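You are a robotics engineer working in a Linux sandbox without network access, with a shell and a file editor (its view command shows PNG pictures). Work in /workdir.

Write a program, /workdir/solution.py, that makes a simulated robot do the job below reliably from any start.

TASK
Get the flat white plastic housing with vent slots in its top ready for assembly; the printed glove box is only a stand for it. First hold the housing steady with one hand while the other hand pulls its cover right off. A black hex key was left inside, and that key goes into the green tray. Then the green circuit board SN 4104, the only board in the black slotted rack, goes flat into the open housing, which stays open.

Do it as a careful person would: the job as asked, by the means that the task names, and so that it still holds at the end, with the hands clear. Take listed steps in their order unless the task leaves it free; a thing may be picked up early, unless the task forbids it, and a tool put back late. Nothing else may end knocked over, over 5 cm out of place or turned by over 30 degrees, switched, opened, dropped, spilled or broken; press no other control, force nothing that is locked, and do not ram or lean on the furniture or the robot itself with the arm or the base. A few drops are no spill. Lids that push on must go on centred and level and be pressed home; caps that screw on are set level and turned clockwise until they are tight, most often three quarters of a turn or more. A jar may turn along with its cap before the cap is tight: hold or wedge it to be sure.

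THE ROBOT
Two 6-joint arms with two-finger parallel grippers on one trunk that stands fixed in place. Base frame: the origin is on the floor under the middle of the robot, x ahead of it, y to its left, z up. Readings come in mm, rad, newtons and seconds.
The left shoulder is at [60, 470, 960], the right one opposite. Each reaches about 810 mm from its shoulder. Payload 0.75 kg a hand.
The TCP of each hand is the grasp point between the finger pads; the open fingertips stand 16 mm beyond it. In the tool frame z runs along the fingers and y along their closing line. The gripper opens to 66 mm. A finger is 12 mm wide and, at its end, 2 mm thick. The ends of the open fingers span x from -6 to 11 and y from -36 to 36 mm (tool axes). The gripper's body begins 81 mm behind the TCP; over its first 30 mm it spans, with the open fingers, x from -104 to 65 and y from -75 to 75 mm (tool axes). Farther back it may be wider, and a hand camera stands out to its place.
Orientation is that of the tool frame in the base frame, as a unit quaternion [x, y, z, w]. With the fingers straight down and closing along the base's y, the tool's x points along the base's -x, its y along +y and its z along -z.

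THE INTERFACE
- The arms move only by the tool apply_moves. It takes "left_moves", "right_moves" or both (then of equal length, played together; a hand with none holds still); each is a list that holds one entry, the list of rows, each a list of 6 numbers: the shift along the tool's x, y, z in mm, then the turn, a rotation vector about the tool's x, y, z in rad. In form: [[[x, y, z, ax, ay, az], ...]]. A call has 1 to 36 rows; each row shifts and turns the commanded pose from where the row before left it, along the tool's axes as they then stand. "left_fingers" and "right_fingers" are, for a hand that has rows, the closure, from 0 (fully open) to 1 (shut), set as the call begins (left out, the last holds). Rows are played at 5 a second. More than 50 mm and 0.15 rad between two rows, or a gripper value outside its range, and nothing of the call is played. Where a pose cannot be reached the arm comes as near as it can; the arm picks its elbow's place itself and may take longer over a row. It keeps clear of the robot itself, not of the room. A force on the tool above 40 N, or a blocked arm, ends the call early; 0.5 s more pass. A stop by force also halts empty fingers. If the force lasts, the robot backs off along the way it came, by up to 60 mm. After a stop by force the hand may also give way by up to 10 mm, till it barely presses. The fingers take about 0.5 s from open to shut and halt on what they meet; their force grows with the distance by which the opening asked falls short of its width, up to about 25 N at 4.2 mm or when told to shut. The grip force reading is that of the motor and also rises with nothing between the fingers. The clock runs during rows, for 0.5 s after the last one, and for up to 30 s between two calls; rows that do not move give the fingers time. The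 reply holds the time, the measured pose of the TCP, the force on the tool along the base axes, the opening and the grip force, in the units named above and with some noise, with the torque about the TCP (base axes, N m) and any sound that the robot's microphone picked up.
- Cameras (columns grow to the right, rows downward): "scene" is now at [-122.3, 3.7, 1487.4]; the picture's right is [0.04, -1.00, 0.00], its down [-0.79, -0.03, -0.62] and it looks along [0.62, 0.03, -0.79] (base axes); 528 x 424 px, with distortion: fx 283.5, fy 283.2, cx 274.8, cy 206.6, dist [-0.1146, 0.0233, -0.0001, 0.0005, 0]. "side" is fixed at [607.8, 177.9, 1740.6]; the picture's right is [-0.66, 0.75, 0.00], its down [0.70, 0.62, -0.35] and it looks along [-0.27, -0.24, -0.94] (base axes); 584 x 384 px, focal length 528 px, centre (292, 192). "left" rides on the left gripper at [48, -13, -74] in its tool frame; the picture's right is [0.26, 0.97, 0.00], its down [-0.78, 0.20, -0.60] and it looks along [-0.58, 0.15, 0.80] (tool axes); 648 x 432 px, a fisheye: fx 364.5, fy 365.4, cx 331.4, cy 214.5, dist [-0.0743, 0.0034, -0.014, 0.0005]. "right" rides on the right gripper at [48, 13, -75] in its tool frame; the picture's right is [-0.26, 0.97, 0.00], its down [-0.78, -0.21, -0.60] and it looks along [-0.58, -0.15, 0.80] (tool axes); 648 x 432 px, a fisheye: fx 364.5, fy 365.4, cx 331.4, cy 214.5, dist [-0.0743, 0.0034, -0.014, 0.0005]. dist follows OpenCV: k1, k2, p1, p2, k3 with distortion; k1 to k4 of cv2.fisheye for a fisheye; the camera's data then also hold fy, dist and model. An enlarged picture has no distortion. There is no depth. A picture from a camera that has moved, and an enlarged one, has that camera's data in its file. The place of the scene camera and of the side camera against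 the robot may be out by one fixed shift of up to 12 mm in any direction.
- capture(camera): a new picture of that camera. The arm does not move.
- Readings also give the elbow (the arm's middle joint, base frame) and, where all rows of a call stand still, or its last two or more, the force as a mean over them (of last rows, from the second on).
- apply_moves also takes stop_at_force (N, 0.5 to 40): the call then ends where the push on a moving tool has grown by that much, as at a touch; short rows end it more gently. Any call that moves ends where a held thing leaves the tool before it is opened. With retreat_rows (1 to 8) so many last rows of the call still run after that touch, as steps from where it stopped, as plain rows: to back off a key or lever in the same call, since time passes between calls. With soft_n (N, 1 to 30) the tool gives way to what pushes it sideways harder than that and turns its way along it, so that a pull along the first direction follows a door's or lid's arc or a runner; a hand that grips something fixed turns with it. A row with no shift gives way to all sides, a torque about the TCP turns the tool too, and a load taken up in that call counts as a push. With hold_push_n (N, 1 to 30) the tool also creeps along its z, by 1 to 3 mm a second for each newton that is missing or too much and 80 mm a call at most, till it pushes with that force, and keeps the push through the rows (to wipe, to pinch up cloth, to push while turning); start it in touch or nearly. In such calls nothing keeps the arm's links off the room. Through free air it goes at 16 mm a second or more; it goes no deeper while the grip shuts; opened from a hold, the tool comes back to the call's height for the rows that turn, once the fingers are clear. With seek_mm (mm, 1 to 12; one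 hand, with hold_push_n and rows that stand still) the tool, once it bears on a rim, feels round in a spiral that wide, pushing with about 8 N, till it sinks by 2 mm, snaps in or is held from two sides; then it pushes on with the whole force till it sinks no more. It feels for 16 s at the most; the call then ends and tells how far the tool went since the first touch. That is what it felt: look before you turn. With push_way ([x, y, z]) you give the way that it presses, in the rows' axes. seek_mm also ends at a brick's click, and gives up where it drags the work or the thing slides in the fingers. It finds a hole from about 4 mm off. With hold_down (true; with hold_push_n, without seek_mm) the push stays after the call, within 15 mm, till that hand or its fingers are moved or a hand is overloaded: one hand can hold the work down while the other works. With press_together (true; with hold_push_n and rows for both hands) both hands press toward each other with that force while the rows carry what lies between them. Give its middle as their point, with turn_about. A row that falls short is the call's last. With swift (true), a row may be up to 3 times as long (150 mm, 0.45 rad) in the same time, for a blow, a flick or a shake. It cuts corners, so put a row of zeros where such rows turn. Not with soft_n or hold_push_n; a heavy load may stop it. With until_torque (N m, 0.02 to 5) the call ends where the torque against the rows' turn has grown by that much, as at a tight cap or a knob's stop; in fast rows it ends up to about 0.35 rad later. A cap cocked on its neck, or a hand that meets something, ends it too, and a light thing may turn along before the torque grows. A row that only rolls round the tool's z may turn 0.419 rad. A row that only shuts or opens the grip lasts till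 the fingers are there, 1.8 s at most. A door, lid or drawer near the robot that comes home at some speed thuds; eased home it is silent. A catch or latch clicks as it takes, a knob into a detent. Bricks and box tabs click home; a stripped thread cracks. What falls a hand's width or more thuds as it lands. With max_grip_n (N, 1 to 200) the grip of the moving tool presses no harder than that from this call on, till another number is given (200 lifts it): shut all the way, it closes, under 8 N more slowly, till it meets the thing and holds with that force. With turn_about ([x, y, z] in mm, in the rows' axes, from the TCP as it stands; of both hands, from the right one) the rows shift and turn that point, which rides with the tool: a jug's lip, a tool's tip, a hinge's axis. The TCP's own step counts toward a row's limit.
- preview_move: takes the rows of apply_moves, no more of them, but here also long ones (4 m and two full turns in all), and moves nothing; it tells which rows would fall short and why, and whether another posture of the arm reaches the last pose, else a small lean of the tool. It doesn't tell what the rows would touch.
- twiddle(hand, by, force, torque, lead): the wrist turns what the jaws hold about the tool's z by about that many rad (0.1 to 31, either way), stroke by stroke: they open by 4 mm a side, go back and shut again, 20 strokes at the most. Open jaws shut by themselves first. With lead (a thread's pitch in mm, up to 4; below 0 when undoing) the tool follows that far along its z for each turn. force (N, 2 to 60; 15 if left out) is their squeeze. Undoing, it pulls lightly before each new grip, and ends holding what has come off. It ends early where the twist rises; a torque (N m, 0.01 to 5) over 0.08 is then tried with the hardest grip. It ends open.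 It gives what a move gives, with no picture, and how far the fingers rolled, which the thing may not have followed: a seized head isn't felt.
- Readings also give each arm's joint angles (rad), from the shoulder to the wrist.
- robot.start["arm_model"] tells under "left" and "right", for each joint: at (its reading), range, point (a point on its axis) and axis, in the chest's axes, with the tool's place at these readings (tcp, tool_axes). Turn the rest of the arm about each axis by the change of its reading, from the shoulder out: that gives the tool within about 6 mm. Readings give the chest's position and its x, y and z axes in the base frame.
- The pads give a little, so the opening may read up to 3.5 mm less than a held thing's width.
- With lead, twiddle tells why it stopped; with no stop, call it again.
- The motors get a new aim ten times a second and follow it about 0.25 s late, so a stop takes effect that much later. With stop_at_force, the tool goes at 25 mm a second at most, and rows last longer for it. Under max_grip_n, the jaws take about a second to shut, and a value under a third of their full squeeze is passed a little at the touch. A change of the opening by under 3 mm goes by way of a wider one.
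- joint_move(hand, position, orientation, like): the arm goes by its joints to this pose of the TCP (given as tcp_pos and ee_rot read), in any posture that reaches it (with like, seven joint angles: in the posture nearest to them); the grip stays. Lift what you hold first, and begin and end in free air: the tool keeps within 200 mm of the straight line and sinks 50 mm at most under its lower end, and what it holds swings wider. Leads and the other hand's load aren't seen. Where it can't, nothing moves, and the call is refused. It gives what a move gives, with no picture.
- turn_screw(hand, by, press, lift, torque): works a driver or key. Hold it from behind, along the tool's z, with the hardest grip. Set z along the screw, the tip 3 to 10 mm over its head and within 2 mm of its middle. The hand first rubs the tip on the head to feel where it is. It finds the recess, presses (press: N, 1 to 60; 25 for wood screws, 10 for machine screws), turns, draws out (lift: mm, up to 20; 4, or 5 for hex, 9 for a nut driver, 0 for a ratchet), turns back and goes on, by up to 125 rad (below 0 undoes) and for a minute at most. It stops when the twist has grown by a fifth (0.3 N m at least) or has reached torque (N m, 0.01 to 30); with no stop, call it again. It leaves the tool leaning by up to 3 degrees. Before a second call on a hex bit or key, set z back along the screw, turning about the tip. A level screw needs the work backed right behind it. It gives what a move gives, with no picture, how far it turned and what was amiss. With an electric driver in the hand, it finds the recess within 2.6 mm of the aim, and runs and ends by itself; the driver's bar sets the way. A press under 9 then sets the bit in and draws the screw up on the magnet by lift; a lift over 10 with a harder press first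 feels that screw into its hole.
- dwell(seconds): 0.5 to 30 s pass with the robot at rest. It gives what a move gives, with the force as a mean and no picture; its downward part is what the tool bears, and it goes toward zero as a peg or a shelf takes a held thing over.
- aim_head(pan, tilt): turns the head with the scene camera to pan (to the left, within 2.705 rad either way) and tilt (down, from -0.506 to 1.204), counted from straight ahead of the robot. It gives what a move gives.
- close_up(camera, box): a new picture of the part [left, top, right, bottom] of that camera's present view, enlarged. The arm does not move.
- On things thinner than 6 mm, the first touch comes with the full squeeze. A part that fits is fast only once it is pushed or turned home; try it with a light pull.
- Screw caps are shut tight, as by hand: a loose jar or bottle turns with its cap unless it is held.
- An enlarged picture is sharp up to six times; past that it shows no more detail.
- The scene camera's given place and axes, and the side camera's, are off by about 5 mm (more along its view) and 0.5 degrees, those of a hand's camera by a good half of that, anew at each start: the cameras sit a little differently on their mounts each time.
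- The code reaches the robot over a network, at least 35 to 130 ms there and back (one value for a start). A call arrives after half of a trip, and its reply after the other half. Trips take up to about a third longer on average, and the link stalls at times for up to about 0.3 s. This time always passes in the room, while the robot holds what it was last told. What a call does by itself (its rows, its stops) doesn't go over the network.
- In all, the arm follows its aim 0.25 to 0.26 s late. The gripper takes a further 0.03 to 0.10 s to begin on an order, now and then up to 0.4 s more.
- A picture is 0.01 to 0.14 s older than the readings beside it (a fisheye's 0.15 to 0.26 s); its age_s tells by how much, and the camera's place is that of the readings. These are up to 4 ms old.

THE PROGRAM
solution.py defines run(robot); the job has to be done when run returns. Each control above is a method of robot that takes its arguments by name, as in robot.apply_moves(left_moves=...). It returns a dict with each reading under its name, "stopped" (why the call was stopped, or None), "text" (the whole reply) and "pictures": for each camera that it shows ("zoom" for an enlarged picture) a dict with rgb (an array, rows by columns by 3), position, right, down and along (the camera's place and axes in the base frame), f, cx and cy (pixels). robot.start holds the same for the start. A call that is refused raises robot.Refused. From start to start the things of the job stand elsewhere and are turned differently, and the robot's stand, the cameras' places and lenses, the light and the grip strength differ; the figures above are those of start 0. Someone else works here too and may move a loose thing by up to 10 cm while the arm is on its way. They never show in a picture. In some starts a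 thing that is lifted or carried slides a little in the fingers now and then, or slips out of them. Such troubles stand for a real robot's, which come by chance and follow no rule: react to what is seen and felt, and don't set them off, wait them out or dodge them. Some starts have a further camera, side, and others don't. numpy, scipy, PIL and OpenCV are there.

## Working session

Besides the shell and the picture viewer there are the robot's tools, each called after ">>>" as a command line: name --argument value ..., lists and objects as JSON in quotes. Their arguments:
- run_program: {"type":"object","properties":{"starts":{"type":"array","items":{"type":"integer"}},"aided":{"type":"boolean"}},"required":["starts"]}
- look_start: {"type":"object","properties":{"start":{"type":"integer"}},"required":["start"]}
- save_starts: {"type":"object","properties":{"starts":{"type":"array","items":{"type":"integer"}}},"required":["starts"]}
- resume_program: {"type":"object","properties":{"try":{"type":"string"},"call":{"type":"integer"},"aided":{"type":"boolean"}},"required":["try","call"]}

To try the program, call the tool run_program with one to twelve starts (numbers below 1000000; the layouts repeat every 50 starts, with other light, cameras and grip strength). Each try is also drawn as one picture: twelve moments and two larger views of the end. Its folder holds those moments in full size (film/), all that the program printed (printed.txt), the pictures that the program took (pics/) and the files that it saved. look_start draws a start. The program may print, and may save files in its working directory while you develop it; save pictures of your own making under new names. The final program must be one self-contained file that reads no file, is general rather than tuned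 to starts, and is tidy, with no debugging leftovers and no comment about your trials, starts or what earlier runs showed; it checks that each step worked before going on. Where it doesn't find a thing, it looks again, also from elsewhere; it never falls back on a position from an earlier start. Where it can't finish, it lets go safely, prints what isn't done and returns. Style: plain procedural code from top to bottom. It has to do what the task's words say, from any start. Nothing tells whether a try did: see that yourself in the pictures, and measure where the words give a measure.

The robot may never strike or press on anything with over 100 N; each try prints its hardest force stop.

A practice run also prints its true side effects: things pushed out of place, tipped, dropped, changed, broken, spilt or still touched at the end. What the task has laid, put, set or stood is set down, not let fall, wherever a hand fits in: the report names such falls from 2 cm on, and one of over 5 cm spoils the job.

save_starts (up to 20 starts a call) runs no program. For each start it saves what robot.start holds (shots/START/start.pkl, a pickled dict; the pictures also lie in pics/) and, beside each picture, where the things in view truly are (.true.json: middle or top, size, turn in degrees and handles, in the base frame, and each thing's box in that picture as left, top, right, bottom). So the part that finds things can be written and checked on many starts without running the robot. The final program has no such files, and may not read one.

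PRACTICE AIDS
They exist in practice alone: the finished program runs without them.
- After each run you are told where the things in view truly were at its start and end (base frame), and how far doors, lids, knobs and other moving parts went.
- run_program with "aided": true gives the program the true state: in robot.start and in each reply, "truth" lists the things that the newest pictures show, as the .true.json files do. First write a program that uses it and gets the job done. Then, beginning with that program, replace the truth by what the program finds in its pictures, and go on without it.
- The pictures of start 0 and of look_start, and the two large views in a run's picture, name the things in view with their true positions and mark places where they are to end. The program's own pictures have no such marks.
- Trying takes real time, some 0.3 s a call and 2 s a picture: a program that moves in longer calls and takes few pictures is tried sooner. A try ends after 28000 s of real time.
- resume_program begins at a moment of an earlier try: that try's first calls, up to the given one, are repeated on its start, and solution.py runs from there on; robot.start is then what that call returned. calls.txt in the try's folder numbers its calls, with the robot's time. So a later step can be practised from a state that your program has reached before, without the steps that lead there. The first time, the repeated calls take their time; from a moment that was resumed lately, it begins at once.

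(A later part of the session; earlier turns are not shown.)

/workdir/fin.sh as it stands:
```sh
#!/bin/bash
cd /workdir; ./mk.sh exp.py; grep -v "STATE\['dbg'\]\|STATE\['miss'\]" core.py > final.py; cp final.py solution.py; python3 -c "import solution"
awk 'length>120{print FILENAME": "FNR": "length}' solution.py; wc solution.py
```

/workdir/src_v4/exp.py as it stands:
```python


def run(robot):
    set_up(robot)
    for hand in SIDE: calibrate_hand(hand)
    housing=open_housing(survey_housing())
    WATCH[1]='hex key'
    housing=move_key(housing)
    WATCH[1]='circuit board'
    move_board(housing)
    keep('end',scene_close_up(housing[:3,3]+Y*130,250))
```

>>> run_program --starts '[126,176,135,134,113,48,150,152,153,155,158,160]' --aided true

```text
start 126: the program ran to its end; ended at 359 s after 196 calls; force stops 0; side effects: none; picture: runs/045_start126/film.png
truly, at the start (base frame, mm): board housing middle [490.0, 95.0, 880.0], turned -90.0 degrees; green pass tray top [526.0, 406.0, 804.0], turned 48.0 degrees; circuit board middle [493.0, -176.0, 814.0], turned 1.0 degrees; near housing well top [490.0, 95.0, 870.0], turned -90.0 degrees; housing cover middle [490.0, 95.0, 897.0], turned -90.0 degrees; board rack middle [490.0, -175.0, 830.0], turned -90.0 degrees; box of nitrile gloves middle [490.0, 95.0, 833.0], turned -90.0 degrees; pass tray middle [526.0, 406.0, 812.0], turned 48.0 degrees; belt direction switch middle [678.0, 350.0, 886.0], turned to -25.0 degrees (shut -25.0, open 25.0)
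truly, at the end (base frame, mm): board housing middle [475.0, 64.0, 880.0], turned -89.0 degrees; hex key middle [529.0, 404.0, 806.0], turned -94.0 degrees; green pass tray top [527.0, 406.0, 804.0], turned 48.0 degrees; circuit board middle [474.0, 63.0, 878.0], turned -89.0 degrees; near housing well top [475.0, 64.0, 870.0], turned -89.0 degrees; housing cover middle [480.0, 667.0, 803.0], turned -60.0 degrees
truly, parts that move: belt direction switch turns from -25 (shut) to 25 (open) degrees: -25 at the start, -25 to -25 on the way, -25 at the end; shuttle switch turns from -25 (shut) to 25 (open) degrees: -25 at the start, -25 to -25 on the way, -25 at the end; belt stop button slides from 0 (shut) to 4 (open) mm: -0 at the start, -0 to -0 on the way, -0 at the end; belt start button slides from 0 (shut) to 4 (open) mm: -0 at the start, -0 to -0 on the way, -0 at the end; reset button slides from 0 (shut) to 4 (open) mm: -0 at the start, -0 to -0 on the way, -0 at the end; belt speed dial turns from 0 (shut) to 180 (open) degrees: 90 at the start, 90 to 90 on the way, 90 at the end; firmware button slides from 0 (shut) to 4 (open) mm: -0 at the start, -0 to -0 on the way, -0 at the end; main switch turns from 0 (shut) to 90 (open) degrees: 90 at the start, 90 to 90 on the way, 90 at the end
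Done: the cover is off, the key is in the tray and the board lies in the housing.

start 176: the program ran to its end; ended at 483 s after 260 calls; force stops 0; side effects: none; picture: runs/045_start176/film.png
truly, at the start (base frame, mm): board housing middle [490.0, 95.0, 880.0], turned -90.0 degrees; green pass tray top [526.0, 406.0, 804.0], turned 48.0 degrees; circuit board middle [493.0, -176.0, 814.0], turned 1.0 degrees; near housing well top [490.0, 95.0, 870.0], turned -90.0 degrees; housing cover middle [490.0, 95.0, 897.0], turned -90.0 degrees; box of nitrile gloves middle [490.0, 95.0, 833.0], turned -90.0 degrees; board rack middle [490.0, -175.0, 830.0], turned -90.0 degrees; pass tray middle [526.0, 406.0, 812.0], turned 48.0 degrees; belt direction switch middle [678.0, 350.0, 886.0], turned to -25.0 degrees (shut -25.0, open 25.0); radio module middle [682.0, 220.0, 819.0], turned -2.0 degrees
truly, at the end (base frame, mm): board housing middle [476.0, 62.0, 880.0], turned -88.0 degrees; hex key middle [526.0, 402.0, 806.0], turned -120.0 degrees; green pass tray top [525.0, 407.0, 804.0], turned 47.0 degrees; circuit board middle [474.0, 57.0, 878.0], turned -88.0 degrees; near housing well top [476.0, 62.0, 870.0], turned -88.0 degrees; housing cover middle [489.0, 644.0, 803.0], turned -59.0 degrees
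truly, parts that move: belt direction switch turns from -25 (shut) to 25 (open) degrees: -25 at the start, -25 to -25 on the way, -25 at the end; shuttle switch turns from -25 (shut) to 25 (open) degrees: -25 at the start, -25 to -25 on the way, -25 at the end; belt stop button slides from 0 (shut) to 4 (open) mm: -0 at the start, -0 to -0 on the way, -0 at the end; belt start button slides from 0 (shut) to 4 (open) mm: -0 at the start, -0 to -0 on the way, -0 at the end; reset button slides from 0 (shut) to 4 (open) mm: -0 at the start, -0 to -0 on the way, -0 at the end; belt speed dial turns from 0 (shut) to 180 (open) degrees: 90 at the start, 90 to 90 on the way, 90 at the end; firmware button slides from 0 (shut) to 4 (open) mm: -0 at the start, -0 to -0 on the way, -0 at the end; main switch turns from 0 (shut) to 90 (open) degrees: 90 at the start, 90 to 90 on the way, 90 at the end
Trouble: the left hand has lost what it held.
Trouble: the right hand has lost what it held.
Done: the cover is off, the key is in the tray and the board lies in the housing.

start 135: the program ran to its end; ended at 331 s after 183 calls; force stops 0; side effects: none; picture: runs/045_start135/film.png
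truly, at the start (base frame, mm): board housing middle [490.0, 2.0, 880.0], turned -90.0 degrees; green pass tray top [438.0, 307.0, 804.0], turned -62.0 degrees; circuit board middle [508.0, -268.0, 868.0], turned -90.0 degrees; near housing well top [490.0, 2.0, 870.0], turned -90.0 degrees; housing cover middle [490.0, 2.0, 897.0], turned -90.0 degrees; box of nitrile gloves middle [490.0, 2.0, 833.0], turned -90.0 degrees; pass tray middle [438.0, 307.0, 812.0], turned -62.0 degrees; board rack middle [490.0, -268.0, 830.0], turned -90.0 degrees; radio module middle [682.0, 127.0, 819.0], turned -2.0 degrees; belt direction switch middle [678.0, 350.0, 886.0], turned to -25.0 degrees (shut -25.0, open 25.0)
truly, at the end (base frame, mm): board housing middle [487.0, -16.0, 880.0], turned -89.0 degrees; hex key middle [436.0, 306.0, 806.0], turned -79.0 degrees; green pass tray top [440.0, 306.0, 804.0], turned -62.0 degrees; circuit board middle [484.0, -16.0, 878.0], turned -90.0 degrees; near housing well top [487.0, -16.0, 870.0], turned -89.0 degrees; housing cover middle [466.0, 525.0, 803.0], turned -75.0 degrees
truly, parts that move: belt direction switch turns from -25 (shut) to 25 (open) degrees: -25 at the start, -25 to -25 on the way, -25 at the end; shuttle switch turns from -25 (shut) to 25 (open) degrees: -25 at the start, -25 to -25 on the way, -25 at the end; belt stop button slides from 0 (shut) to 4 (open) mm: -0 at the start, -0 to -0 on the way, -0 at the end; reset button slides from 0 (shut) to 4 (open) mm: -0 at the start, -0 to -0 on the way, -0 at the end; belt start button slides from 0 (shut) to 4 (open) mm: -0 at the start, -0 to -0 on the way, -0 at the end; belt speed dial turns from 0 (shut) to 180 (open) degrees: 90 at the start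, 90 to 90 on the way, 90 at the end; firmware button slides from 0 (shut) to 4 (open) mm: -0 at the start, -0 to -0 on the way, -0 at the end; main switch turns from 0 (shut) to 90 (open) degrees: 90 at the start, 90 to 90 on the way, 90 at the end
Done: the cover is off, the key is in the tray and the board lies in the housing.

start 134: the program ran to its end; ended at 333 s after 187 calls; force stops 0; side effects: none; picture: runs/045_start134/film.png
truly, at the start (base frame, mm): board housing middle [440.0, 54.0, 880.0], turned -90.0 degrees; green pass tray top [450.0, 287.0, 804.0], turned -74.0 degrees; circuit board middle [458.0, -216.0, 868.0], turned -90.0 degrees; near housing well top [440.0, 54.0, 870.0], turned -90.0 degrees; pass tray middle [450.0, 287.0, 812.0], turned -74.0 degrees; housing cover middle [440.0, 54.0, 897.0], turned -90.0 degrees; box of nitrile gloves middle [440.0, 54.0, 833.0], turned -90.0 degrees; board rack middle [440.0, -216.0, 830.0], turned -90.0 degrees; radio module middle [632.0, 179.0, 819.0], turned -2.0 degrees; belt direction switch middle [628.0, 400.0, 886.0], turned to -25.0 degrees (shut -25.0, open 25.0); parts tray middle [632.0, 84.0, 811.0], turned -90.0 degrees; belt stop button middle [640.0, 460.0, 868.0], slid to -0.0 (shut 0.0, open 4.0); shuttle switch middle [703.0, 400.0, 886.0], turned to -25.0 degrees (shut -25.0, open 25.0); belt start button middle [640.0, 515.0, 868.0], slid to -0.0 (shut 0.0, open 4.0); firmware button middle [635.0, -295.0, 833.0], slid to -0.0 (shut 0.0, open 4.0); reset button middle [712.0, 460.0, 868.0], slid to -0.0 (shut 0.0, open 4.0)
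truly, at the end (base frame, mm): board housing middle [437.0, 40.0, 880.0], turned -88.0 degrees; hex key middle [449.0, 286.0, 806.0], turned -89.0 degrees; green pass tray top [450.0, 287.0, 804.0], turned -74.0 degrees; circuit board middle [435.0, 37.0, 878.0], turned -88.0 degrees; near housing well top [437.0, 40.0, 870.0], turned -88.0 degrees; housing cover middle [441.0, 497.0, 803.0], turned -76.0 degrees
truly, parts that move: belt direction switch turns from -25 (shut) to 25 (open) degrees: -25 at the start, -25 to -25 on the way, -25 at the end; belt stop button slides from 0 (shut) to 4 (open) mm: -0 at the start, -0 to -0 on the way, -0 at the end; shuttle switch turns from -25 (shut) to 25 (open) degrees: -25 at the start, -25 to -25 on the way, -25 at the end; belt start button slides from 0 (shut) to 4 (open) mm: -0 at the start, -0 to -0 on the way, -0 at the end; firmware button slides from 0 (shut) to 4 (open) mm: -0 at the start, -0 to -0 on the way, -0 at the end; reset button slides from 0 (shut) to 4 (open) mm: -0 at the start, -0 to -0 on the way, -0 at the end; belt speed dial turns from 0 (shut) to 180 (open) degrees: 90 at the start, 90 to 90 on the way, 90 at the end; main switch turns from 0 (shut) to 90 (open) degrees: 90 at the start, 90 to 90 on the way, 90 at the end
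Done: the cover is off, the key is in the tray and the board lies in the housing.

start 113: the program ran to its end; ended at 346 s after 193 calls; force stops 0; side effects: none; picture: runs/045_start113/film.png
truly, at the start (base frame, mm): board housing middle [390.0, 139.0, 880.0], turned -90.0 degrees; green pass tray top [369.0, 375.0, 804.0], turned -10.0 degrees; circuit board middle [408.0, -131.0, 868.0], turned -90.0 degrees; near housing well top [390.0, 139.0, 870.0], turned -90.0 degrees; board rack middle [390.0, -131.0, 830.0], turned -90.0 degrees; housing cover middle [390.0, 139.0, 897.0], turned -90.0 degrees; box of nitrile gloves middle [390.0, 139.0, 833.0], turned -90.0 degrees; pass tray middle [369.0, 375.0, 812.0], turned -10.0 degrees; belt direction switch middle [578.0, 400.0, 886.0], turned to -25.0 degrees (shut -25.0, open 25.0); parts tray middle [582.0, 169.0, 811.0], turned -90.0 degrees; firmware button middle [585.0, -295.0, 833.0], slid to -0.0 (shut 0.0, open 4.0); belt stop button middle [590.0, 460.0, 868.0], slid to -0.0 (shut 0.0, open 4.0); radio module middle [582.0, 264.0, 819.0], turned -2.0 degrees; belt start button middle [590.0, 515.0, 868.0], slid to -0.0 (shut 0.0, open 4.0); shuttle switch middle [653.0, 400.0, 886.0], turned to -25.0 degrees (shut -25.0, open 25.0)
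truly, at the end (base frame, mm): board housing middle [372.0, 105.0, 880.0], turned -88.0 degrees; hex key middle [371.0, 376.0, 806.0], turned -92.0 degrees; green pass tray top [370.0, 374.0, 804.0], turned -10.0 degrees; circuit board middle [371.0, 103.0, 878.0], turned -90.0 degrees; near housing well top [372.0, 105.0, 870.0], turned -88.0 degrees; housing cover middle [388.0, 626.0, 803.0], turned -74.0 degrees; pass tray middle [370.0, 374.0, 812.0], turned -10.0 degrees
truly, parts that move: belt direction switch turns from -25 (shut) to 25 (open) degrees: -25 at the start, -25 to -25 on the way, -25 at the end; firmware button slides from 0 (shut) to 4 (open) mm: -0 at the start, -0 to -0 on the way, -0 at the end; belt stop button slides from 0 (shut) to 4 (open) mm: -0 at the start, -0 to -0 on the way, -0 at the end; belt start button slides from 0 (shut) to 4 (open) mm: -0 at the start, -0 to -0 on the way, -0 at the end; shuttle switch turns from -25 (shut) to 25 (open) degrees: -25 at the start, -25 to -25 on the way, -25 at the end; main switch turns from 0 (shut) to 90 (open) degrees: 90 at the start, 90 to 90 on the way, 90 at the end; reset button slides from 0 (shut) to 4 (open) mm: -0 at the start, -0 to -0 on the way, -0 at the end; belt speed dial turns from 0 (shut) to 180 (open) degrees: 90 at the start, 90 to 90 on the way, 90 at the end
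Done: the cover is off, the key is in the tray and the board lies in the housing.

start 48: the program ran to its end; ended at 321 s after 196 calls; force stops 0; side effects: none; picture: runs/045_start48/film.png
truly, at the start (base frame, mm): board housing middle [356.0, 100.0, 880.0], turned -90.0 degrees; green pass tray top [421.0, 375.0, 804.0], turned -83.0 degrees; circuit board middle [516.0, -194.0, 808.0], turned -98.0 degrees; near housing well top [356.0, 100.0, 870.0], turned -90.0 degrees; housing cover middle [356.0, 100.0, 897.0], turned -90.0 degrees; board rack middle [356.0, -170.0, 830.0], turned -90.0 degrees; box of nitrile gloves middle [356.0, 100.0, 833.0], turned -90.0 degrees; pass tray middle [421.0, 375.0, 812.0], turned -83.0 degrees; radio module middle [548.0, 225.0, 819.0], turned -2.0 degrees; parts tray middle [548.0, 130.0, 811.0], turned -90.0 degrees; belt direction switch middle [628.0, 400.0, 886.0], turned to -25.0 degrees (shut -25.0, open 25.0); belt stop button middle [640.0, 460.0, 868.0], slid to -0.0 (shut 0.0, open 4.0)
truly, at the end (base frame, mm): board housing middle [354.0, 92.0, 880.0], turned -89.0 degrees; hex key middle [420.0, 376.0, 806.0], turned -89.0 degrees; green pass tray top [422.0, 374.0, 804.0], turned -83.0 degrees; circuit board middle [351.0, 91.0, 878.0], turned -88.0 degrees; near housing well top [354.0, 92.0, 870.0], turned -89.0 degrees; housing cover middle [438.0, 584.0, 803.0], turned -61.0 degrees; pass tray middle [422.0, 374.0, 812.0], turned -83.0 degrees
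truly, parts that move: belt direction switch turns from -25 (shut) to 25 (open) degrees: -25 at the start, -25 to -25 on the way, -25 at the end; belt stop button slides from 0 (shut) to 4 (open) mm: -0 at the start, -0 to -0 on the way, -0 at the end; shuttle switch turns from -25 (shut) to 25 (open) degrees: -25 at the start, -25 to -25 on the way, -25 at the end; belt start button slides from 0 (shut) to 4 (open) mm: -0 at the start, -0 to -0 on the way, -0 at the end; reset button slides from 0 (shut) to 4 (open) mm: -0 at the start, -0 to -0 on the way, -0 at the end; firmware button slides from 0 (shut) to 4 (open) mm: -0 at the start, -0 to -0 on the way, -0 at the end; main switch turns from 0 (shut) to 90 (open) degrees: 90 at the start, 90 to 90 on the way, 90 at the end; emergency stop button slides from 0 (shut) to 8 (open) mm: 0 at the start, 0 to 0 on the way, 0 at the end
Done: the cover is off, the key is in the tray and the board lies in the housing.

start 150: the program ran to its end; ended at 344 s after 197 calls; force stops 0; side effects: none; picture: runs/045_start150/film.png
truly, at the start (base frame, mm): board housing middle [490.0, -52.0, 880.0], turned -90.0 degrees; green pass tray top [469.0, 202.0, 804.0], turned 23.0 degrees; circuit board middle [508.0, -322.0, 868.0], turned -90.0 degrees; near housing well top [490.0, -52.0, 870.0], turned -90.0 degrees; board rack middle [490.0, -322.0, 830.0], turned -90.0 degrees; housing cover middle [490.0, -52.0, 897.0], turned -90.0 degrees; box of nitrile gloves middle [490.0, -52.0, 833.0], turned -90.0 degrees; pass tray middle [469.0, 202.0, 812.0], turned 23.0 degrees; firmware button middle [685.0, -345.0, 833.0], slid to -0.0 (shut 0.0, open 4.0); radio module middle [682.0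, 73.0, 819.0], turned -2.0 degrees; parts tray middle [682.0, -22.0, 811.0], turned -90.0 degrees; belt direction switch middle [678.0, 350.0, 886.0], turned to -25.0 degrees (shut -25.0, open 25.0)
truly, at the end (base frame, mm): board housing middle [482.0, -32.0, 880.0], turned -88.0 degrees; hex key middle [473.0, 196.0, 806.0], turned -81.0 degrees; green pass tray top [470.0, 201.0, 804.0], turned 23.0 degrees; circuit board middle [479.0, -32.0, 878.0], turned -88.0 degrees; near housing well top [482.0, -32.0, 870.0], turned -88.0 degrees; housing cover middle [488.0, 411.0, 803.0], turned -75.0 degrees
truly, parts that move: firmware button slides from 0 (shut) to 4 (open) mm: -0 at the start, -0 to -0 on the way, -0 at the end; belt direction switch turns from -25 (shut) to 25 (open) degrees: -25 at the start, -25 to -25 on the way, -25 at the end; shuttle switch turns from -25 (shut) to 25 (open) degrees: -25 at the start, -25 to -25 on the way, -25 at the end; belt stop button slides from 0 (shut) to 4 (open) mm: -0 at the start, -0 to -0 on the way, -0 at the end; reset button slides from 0 (shut) to 4 (open) mm: -0 at the start, -0 to -0 on the way, -0 at the end; belt start button slides from 0 (shut) to 4 (open) mm: -0 at the start, -0 to -0 on the way, -0 at the end; main switch turns from 0 (shut) to 90 (open) degrees: 90 at the start, 90 to 90 on the way, 90 at the end; belt speed dial turns from 0 (shut) to 180 (open) degrees: 90 at the start, 90 to 90 on the way, 90 at the end
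Done: the cover is off, the key is in the tray and the board lies in the housing.

start 152: the program ran to its end; ended at 326 s after 193 calls; force stops 0; side effects: none; picture: runs/045_start152/film.png
truly, at the start (base frame, mm): board housing middle [440.0, -6.0, 880.0], turned -90.0 degrees; green pass tray top [375.0, 289.0, 804.0], turned 171.0 degrees; circuit board middle [458.0, -276.0, 868.0], turned -90.0 degrees; near housing well top [440.0, -6.0, 870.0], turned -90.0 degrees; board rack middle [440.0, -276.0, 830.0], turned -90.0 degrees; housing cover middle [440.0, -6.0, 897.0], turned -90.0 degrees; box of nitrile gloves middle [440.0, -6.0, 833.0], turned -90.0 degrees; firmware button middle [635.0, -295.0, 833.0], slid to -0.0 (shut 0.0, open 4.0); pass tray middle [375.0, 289.0, 812.0], turned 171.0 degrees; parts tray middle [632.0, 24.0, 811.0], turned -90.0 degrees; radio module middle [632.0, 119.0, 819.0], turned -2.0 degrees
truly, at the end (base frame, mm): board housing middle [444.0, -10.0, 880.0], turned -89.0 degrees; hex key middle [374.0, 287.0, 806.0], turned -89.0 degrees; green pass tray top [375.0, 288.0, 804.0], turned 171.0 degrees; circuit board middle [440.0, -8.0, 878.0], turned -88.0 degrees; near housing well top [444.0, -10.0, 870.0], turned -89.0 degrees; housing cover middle [463.0, 492.0, 803.0], turned -60.0 degrees
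truly, parts that move: firmware button slides from 0 (shut) to 4 (open) mm: -0 at the start, -0 to -0 on the way, -0 at the end; belt direction switch turns from -25 (shut) to 25 (open) degrees: -25 at the start, -25 to -25 on the way, -25 at the end; shuttle switch turns from -25 (shut) to 25 (open) degrees: -25 at the start, -25 to -25 on the way, -25 at the end; belt stop button slides from 0 (shut) to 4 (open) mm: -0 at the start, -0 to -0 on the way, -0 at the end; reset button slides from 0 (shut) to 4 (open) mm: -0 at the start, -0 to -0 on the way, -0 at the end; belt start button slides from 0 (shut) to 4 (open) mm: -0 at the start, -0 to -0 on the way, -0 at the end; main switch turns from 0 (shut) to 90 (open) degrees: 90 at the start, 90 to 90 on the way, 90 at the end; kitchen scale tare button slides from 0 (shut) to 2 (open) mm: -0 at the start, -0 to -0 on the way, -0 at the end
Done: the cover is off, the key is in the tray and the board lies in the housing.

start 153: the program ran to its end; ended at 332 s after 189 calls; force stops 0; side effects: none; picture: runs/045_start153/film.png
truly, at the start (base frame, mm): board housing middle [440.0, 8.0, 880.0], turned -90.0 degrees; green pass tray top [439.0, 261.0, 804.0], turned -46.0 degrees; circuit board middle [459.0, -262.0, 868.0], turned -90.0 degrees; near housing well top [440.0, 8.0, 870.0], turned -90.0 degrees; housing cover middle [440.0, 8.0, 897.0], turned -90.0 degrees; box of nitrile gloves middle [440.0, 8.0, 833.0], turned -90.0 degrees; board rack middle [440.0, -262.0, 830.0], turned -90.0 degrees; pass tray middle [439.0, 261.0, 812.0], turned -46.0 degrees; parts tray middle [632.0, 38.0, 811.0], turned -90.0 degrees; firmware button middle [635.0, -295.0, 833.0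], slid to -0.0 (shut 0.0, open 4.0); radio module middle [632.0, 133.0, 819.0], turned -2.0 degrees; belt direction switch middle [628.0, 400.0, 886.0], turned to -25.0 degrees (shut -25.0, open 25.0)
truly, at the end (base frame, mm): board housing middle [441.0, 4.0, 880.0], turned -88.0 degrees; hex key middle [444.0, 256.0, 806.0], turned -90.0 degrees; green pass tray top [440.0, 260.0, 804.0], turned -46.0 degrees; circuit board middle [438.0, 2.0, 878.0], turned -89.0 degrees; near housing well top [441.0, 4.0, 870.0], turned -88.0 degrees; housing cover middle [432.0, 523.0, 803.0], turned -77.0 degrees
truly, parts that move: firmware button slides from 0 (shut) to 4 (open) mm: -0 at the start, -0 to -0 on the way, -0 at the end; belt direction switch turns from -25 (shut) to 25 (open) degrees: -25 at the start, -25 to -25 on the way, -25 at the end; shuttle switch turns from -25 (shut) to 25 (open) degrees: -25 at the start, -25 to -25 on the way, -25 at the end; belt stop button slides from 0 (shut) to 4 (open) mm: -0 at the start, -0 to -0 on the way, -0 at the end; reset button slides from 0 (shut) to 4 (open) mm: -0 at the start, -0 to -0 on the way, -0 at the end; belt start button slides from 0 (shut) to 4 (open) mm: -0 at the start, -0 to -0 on the way, -0 at the end; main switch turns from 0 (shut) to 90 (open) degrees: 90 at the start, 90 to 90 on the way, 90 at the end; belt speed dial turns from 0 (shut) to 180 (open) degrees: 90 at the start, 90 to 90 on the way, 90 at the end
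Done: the cover is off, the key is in the tray and the board lies in the housing.

start 155: the program ran to its end; ended at 328 s after 181 calls; force stops 0; side effects: none; picture: runs/045_start155/film.png
truly, at the start (base frame, mm): board housing middle [440.0, -55.0, 880.0], turned -90.0 degrees; green pass tray top [429.0, 244.0, 804.0], turned 96.0 degrees; circuit board middle [458.0, -325.0, 868.0], turned -90.0 degrees; near housing well top [440.0, -55.0, 870.0], turned -90.0 degrees; housing cover middle [440.0, -55.0, 897.0], turned -90.0 degrees; board rack middle [440.0, -325.0, 830.0], turned -90.0 degrees; box of nitrile gloves middle [440.0, -55.0, 833.0], turned -90.0 degrees; pass tray middle [429.0, 244.0, 812.0], turned 96.0 degrees; radio module middle [632.0, 70.0, 819.0], turned -2.0 degrees; firmware button middle [635.0, -345.0, 833.0], slid to -0.0 (shut 0.0, open 4.0); parts tray middle [632.0, -25.0, 811.0], turned -90.0 degrees; belt direction switch middle [628.0, 350.0, 886.0], turned to -25.0 degrees (shut -25.0, open 25.0)
truly, at the end (base frame, mm): board housing middle [438.0, -50.0, 880.0], turned -90.0 degrees; hex key middle [423.0, 243.0, 806.0], turned -90.0 degrees; green pass tray top [432.0, 243.0, 804.0], turned 96.0 degrees; circuit board middle [436.0, -50.0, 878.0], turned -90.0 degrees; near housing well top [438.0, -50.0, 870.0], turned -90.0 degrees; housing cover middle [441.0, 496.0, 803.0], turned -76.0 degrees; board rack middle [440.0, -325.0, 830.0], turned -90.0 degrees
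truly, parts that move: firmware button slides from 0 (shut) to 4 (open) mm: -0 at the start, -0 to -0 on the way, -0 at the end; belt direction switch turns from -25 (shut) to 25 (open) degrees: -25 at the start, -25 to -25 on the way, -25 at the end; shuttle switch turns from -25 (shut) to 25 (open) degrees: -25 at the start, -25 to -25 on the way, -25 at the end; belt stop button slides from 0 (shut) to 4 (open) mm: -0 at the start, -0 to -0 on the way, -0 at the end; reset button slides from 0 (shut) to 4 (open) mm: -0 at the start, -0 to -0 on the way, -0 at the end; belt start button slides from 0 (shut) to 4 (open) mm: -0 at the start, -0 to -0 on the way, -0 at the end; main switch turns from 0 (shut) to 90 (open) degrees: 90 at the start, 90 to 90 on the way, 90 at the end; kitchen scale tare button slides from 0 (shut) to 2 (open) mm: -0 at the start, -0 to -0 on the way, -0 at the end
Done: the cover is off, the key is in the tray and the board lies in the housing.

start 158: the program ran to its end; ended at 332 s after 194 calls; force stops 0; side effects: none; picture: runs/045_start158/film.png
truly, at the start (base frame, mm): board housing middle [460.0, 50.0, 880.0], turned -90.0 degrees; green pass tray top [433.0, 307.0, 804.0], turned 53.0 degrees; circuit board middle [478.0, -220.0, 868.0], turned -90.0 degrees; near housing well top [460.0, 50.0, 870.0], turned -90.0 degrees; board rack middle [460.0, -220.0, 830.0], turned -90.0 degrees; housing cover middle [460.0, 50.0, 897.0], turned -90.0 degrees; box of nitrile gloves middle [460.0, 50.0, 833.0], turned -90.0 degrees; pass tray middle [433.0, 307.0, 812.0], turned 53.0 degrees; parts tray middle [652.0, 80.0, 811.0], turned -90.0 degrees; firmware button middle [685.0, -345.0, 833.0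], slid to -0.0 (shut 0.0, open 4.0)
truly, at the end (base frame, mm): board housing middle [453.0, 30.0, 880.0], turned -86.0 degrees; hex key middle [434.0, 309.0, 806.0], turned -87.0 degrees; green pass tray top [433.0, 307.0, 804.0], turned 53.0 degrees; circuit board middle [451.0, 28.0, 878.0], turned -86.0 degrees; near housing well top [453.0, 30.0, 870.0], turned -86.0 degrees; housing cover middle [474.0, 567.0, 803.0], turned -58.0 degrees
truly, parts that move: firmware button slides from 0 (shut) to 4 (open) mm: -0 at the start, -0 to -0 on the way, -0 at the end; belt direction switch turns from -25 (shut) to 25 (open) degrees: -25 at the start, -25 to -25 on the way, -25 at the end; belt stop button slides from 0 (shut) to 4 (open) mm: -0 at the start, -0 to -0 on the way, -0 at the end; shuttle switch turns from -25 (shut) to 25 (open) degrees: -25 at the start, -25 to -25 on the way, -25 at the end; belt start button slides from 0 (shut) to 4 (open) mm: -0 at the start, -0 to -0 on the way, -0 at the end; reset button slides from 0 (shut) to 4 (open) mm: -0 at the start, -0 to -0 on the way, -0 at the end; belt speed dial turns from 0 (shut) to 180 (open) degrees: 90 at the start, 90 to 90 on the way, 90 at the end; main switch turns from 0 (shut) to 90 (open) degrees: 90 at the start, 90 to 90 on the way, 90 at the end
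Done: the cover is off, the key is in the tray and the board lies in the housing.

start 160: the program ran to its end; ended at 335 s after 190 calls; force stops 0; side effects: none; picture: runs/045_start160/film.png
truly, at the start (base frame, mm): board housing middle [440.0, -66.0, 880.0], turned -90.0 degrees; green pass tray top [378.0, 230.0, 804.0], turned -61.0 degrees; circuit board middle [458.0, -336.0, 868.0], turned -90.0 degrees; near housing well top [440.0, -66.0, 870.0], turned -90.0 degrees; housing cover middle [440.0, -66.0, 897.0], turned -90.0 degrees; pass tray middle [378.0, 230.0, 812.0], turned -61.0 degrees; box of nitrile gloves middle [440.0, -66.0, 833.0], turned -90.0 degrees; board rack middle [440.0, -336.0, 830.0], turned -90.0 degrees; radio module middle [632.0, 59.0, 819.0], turned -2.0 degrees; parts tray middle [632.0, -35.0, 811.0], turned -90.0 degrees; firmware button middle [635.0, -345.0, 833.0], slid to -0.0 (shut 0.0, open 4.0)
truly, at the end (base frame, mm): board housing middle [425.0, -43.0, 880.0], turned -90.0 degrees; hex key middle [376.0, 232.0, 806.0], turned -90.0 degrees; green pass tray top [379.0, 229.0, 804.0], turned -61.0 degrees; circuit board middle [426.0, -42.0, 878.0], turned -89.0 degrees; near housing well top [425.0, -43.0, 870.0], turned -90.0 degrees; housing cover middle [431.0, 493.0, 803.0], turned -60.0 degrees; board rack middle [440.0, -336.0, 830.0], turned -90.0 degrees
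truly, parts that move: firmware button slides from 0 (shut) to 4 (open) mm: -0 at the start, -0 to -0 on the way, -0 at the end; belt direction switch turns from -25 (shut) to 25 (open) degrees: -25 at the start, -25 to -25 on the way, -25 at the end; shuttle switch turns from -25 (shut) to 25 (open) degrees: -25 at the start, -25 to -25 on the way, -25 at the end; belt stop button slides from 0 (shut) to 4 (open) mm: -0 at the start, -0 to -0 on the way, -0 at the end; reset button slides from 0 (shut) to 4 (open) mm: -0 at the start, -0 to -0 on the way, -0 at the end; belt start button slides from 0 (shut) to 4 (open) mm: -0 at the start, -0 to -0 on the way, -0 at the end; main switch turns from 0 (shut) to 90 (open) degrees: 90 at the start, 90 to 90 on the way, 90 at the end; kitchen scale tare button slides from 0 (shut) to 2 (open) mm: -0 at the start, -0 to -0 on the way, -0 at the end
Done: the cover is off, the key is in the tray and the board lies in the housing.
```

```bash
cd /workdir && ./fin.sh && cp solution.py final_v2.py && diff final_v1.py final_v2.py; ls runs | sed 's/.*start//' | sort -n | uniq | tr '\n' ' '
```

```text
 1807 11683 88892 solution.py
1345c1345
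< KEY_SQUEEZE, CLEARANCE = 9, 11
---
> KEY_SQUEEZE, CLEARANCE, TRAY_CLEARANCE = 9, 14, 21
1491,1492c1491,1492
<     hover = shifted(lay, Z * (TRAY_HEIGHT - TRAY_FLOOR + CLEARANCE))
<     arrived = carry('left', hover, load, stand + tray_boxes(tray, CLEARANCE - 1))
---
>     hover = shifted(lay, Z * (TRAY_HEIGHT - TRAY_FLOOR + TRAY_CLEARANCE))
>     arrived = carry('left', hover, load, stand + tray_boxes(tray, TRAY_CLEARANCE - 1))
1577a1578
> SHIELDS_MIDDLE = np.array([-31, -2, 4])
1620c1621
<     """How hard it is to reach the grip, and how near the hand comes to the things round the board."""
---
>     """How hard it is to reach the grip, to keep clear of the things round the board and to see it past the rack."""
1622a1624
>     sight = at(board, SHIELDS_MIDDLE) - np.outer(range(15, 150, 15), grip[:3, :3] @ unit([-0.3, 0, 1]))
1624c1626,1627
<             + 15 * intrusion(points, obstacles(housing, board, 3)) + 25 * points_in_rack(points, board, rack))
---
>             + 15 * intrusion(points, obstacles(housing, board, 3))
>             + 25 * points_in_rack(np.vstack([points, sight]), board, rack))
1644c1647
<     """The board's pose as the hand sees it when turned for the hold."""
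---
>     """The board's pose as the hand sees it when turned for the hold, or None."""
1657c1660
<     raise RuntimeError(f'the {hand} camera does not find the board')
---
>     return None
1750a1754,1756
>         if board is None:
>             STATE['failed_grips'].append((hand, span))
>             raise RuntimeError(f'the {hand} camera does not find the board')
0 1 2 3 4 6 7 9 12 14 15 20 22 23 24 25 26 27 28 30 33 34 35 36 37 38 39 40 41 42 43 44 45 46 48 51 68 72 79 81 82 87 94 98 101 104 105 108 109 110 111 112 113 115 116 117 119 120 121 123 124 126 127 128 130 132 133 134 135 136 138 140 141 143 144 145 146 147 148 149 150 152 153 155 158 160 176 
```

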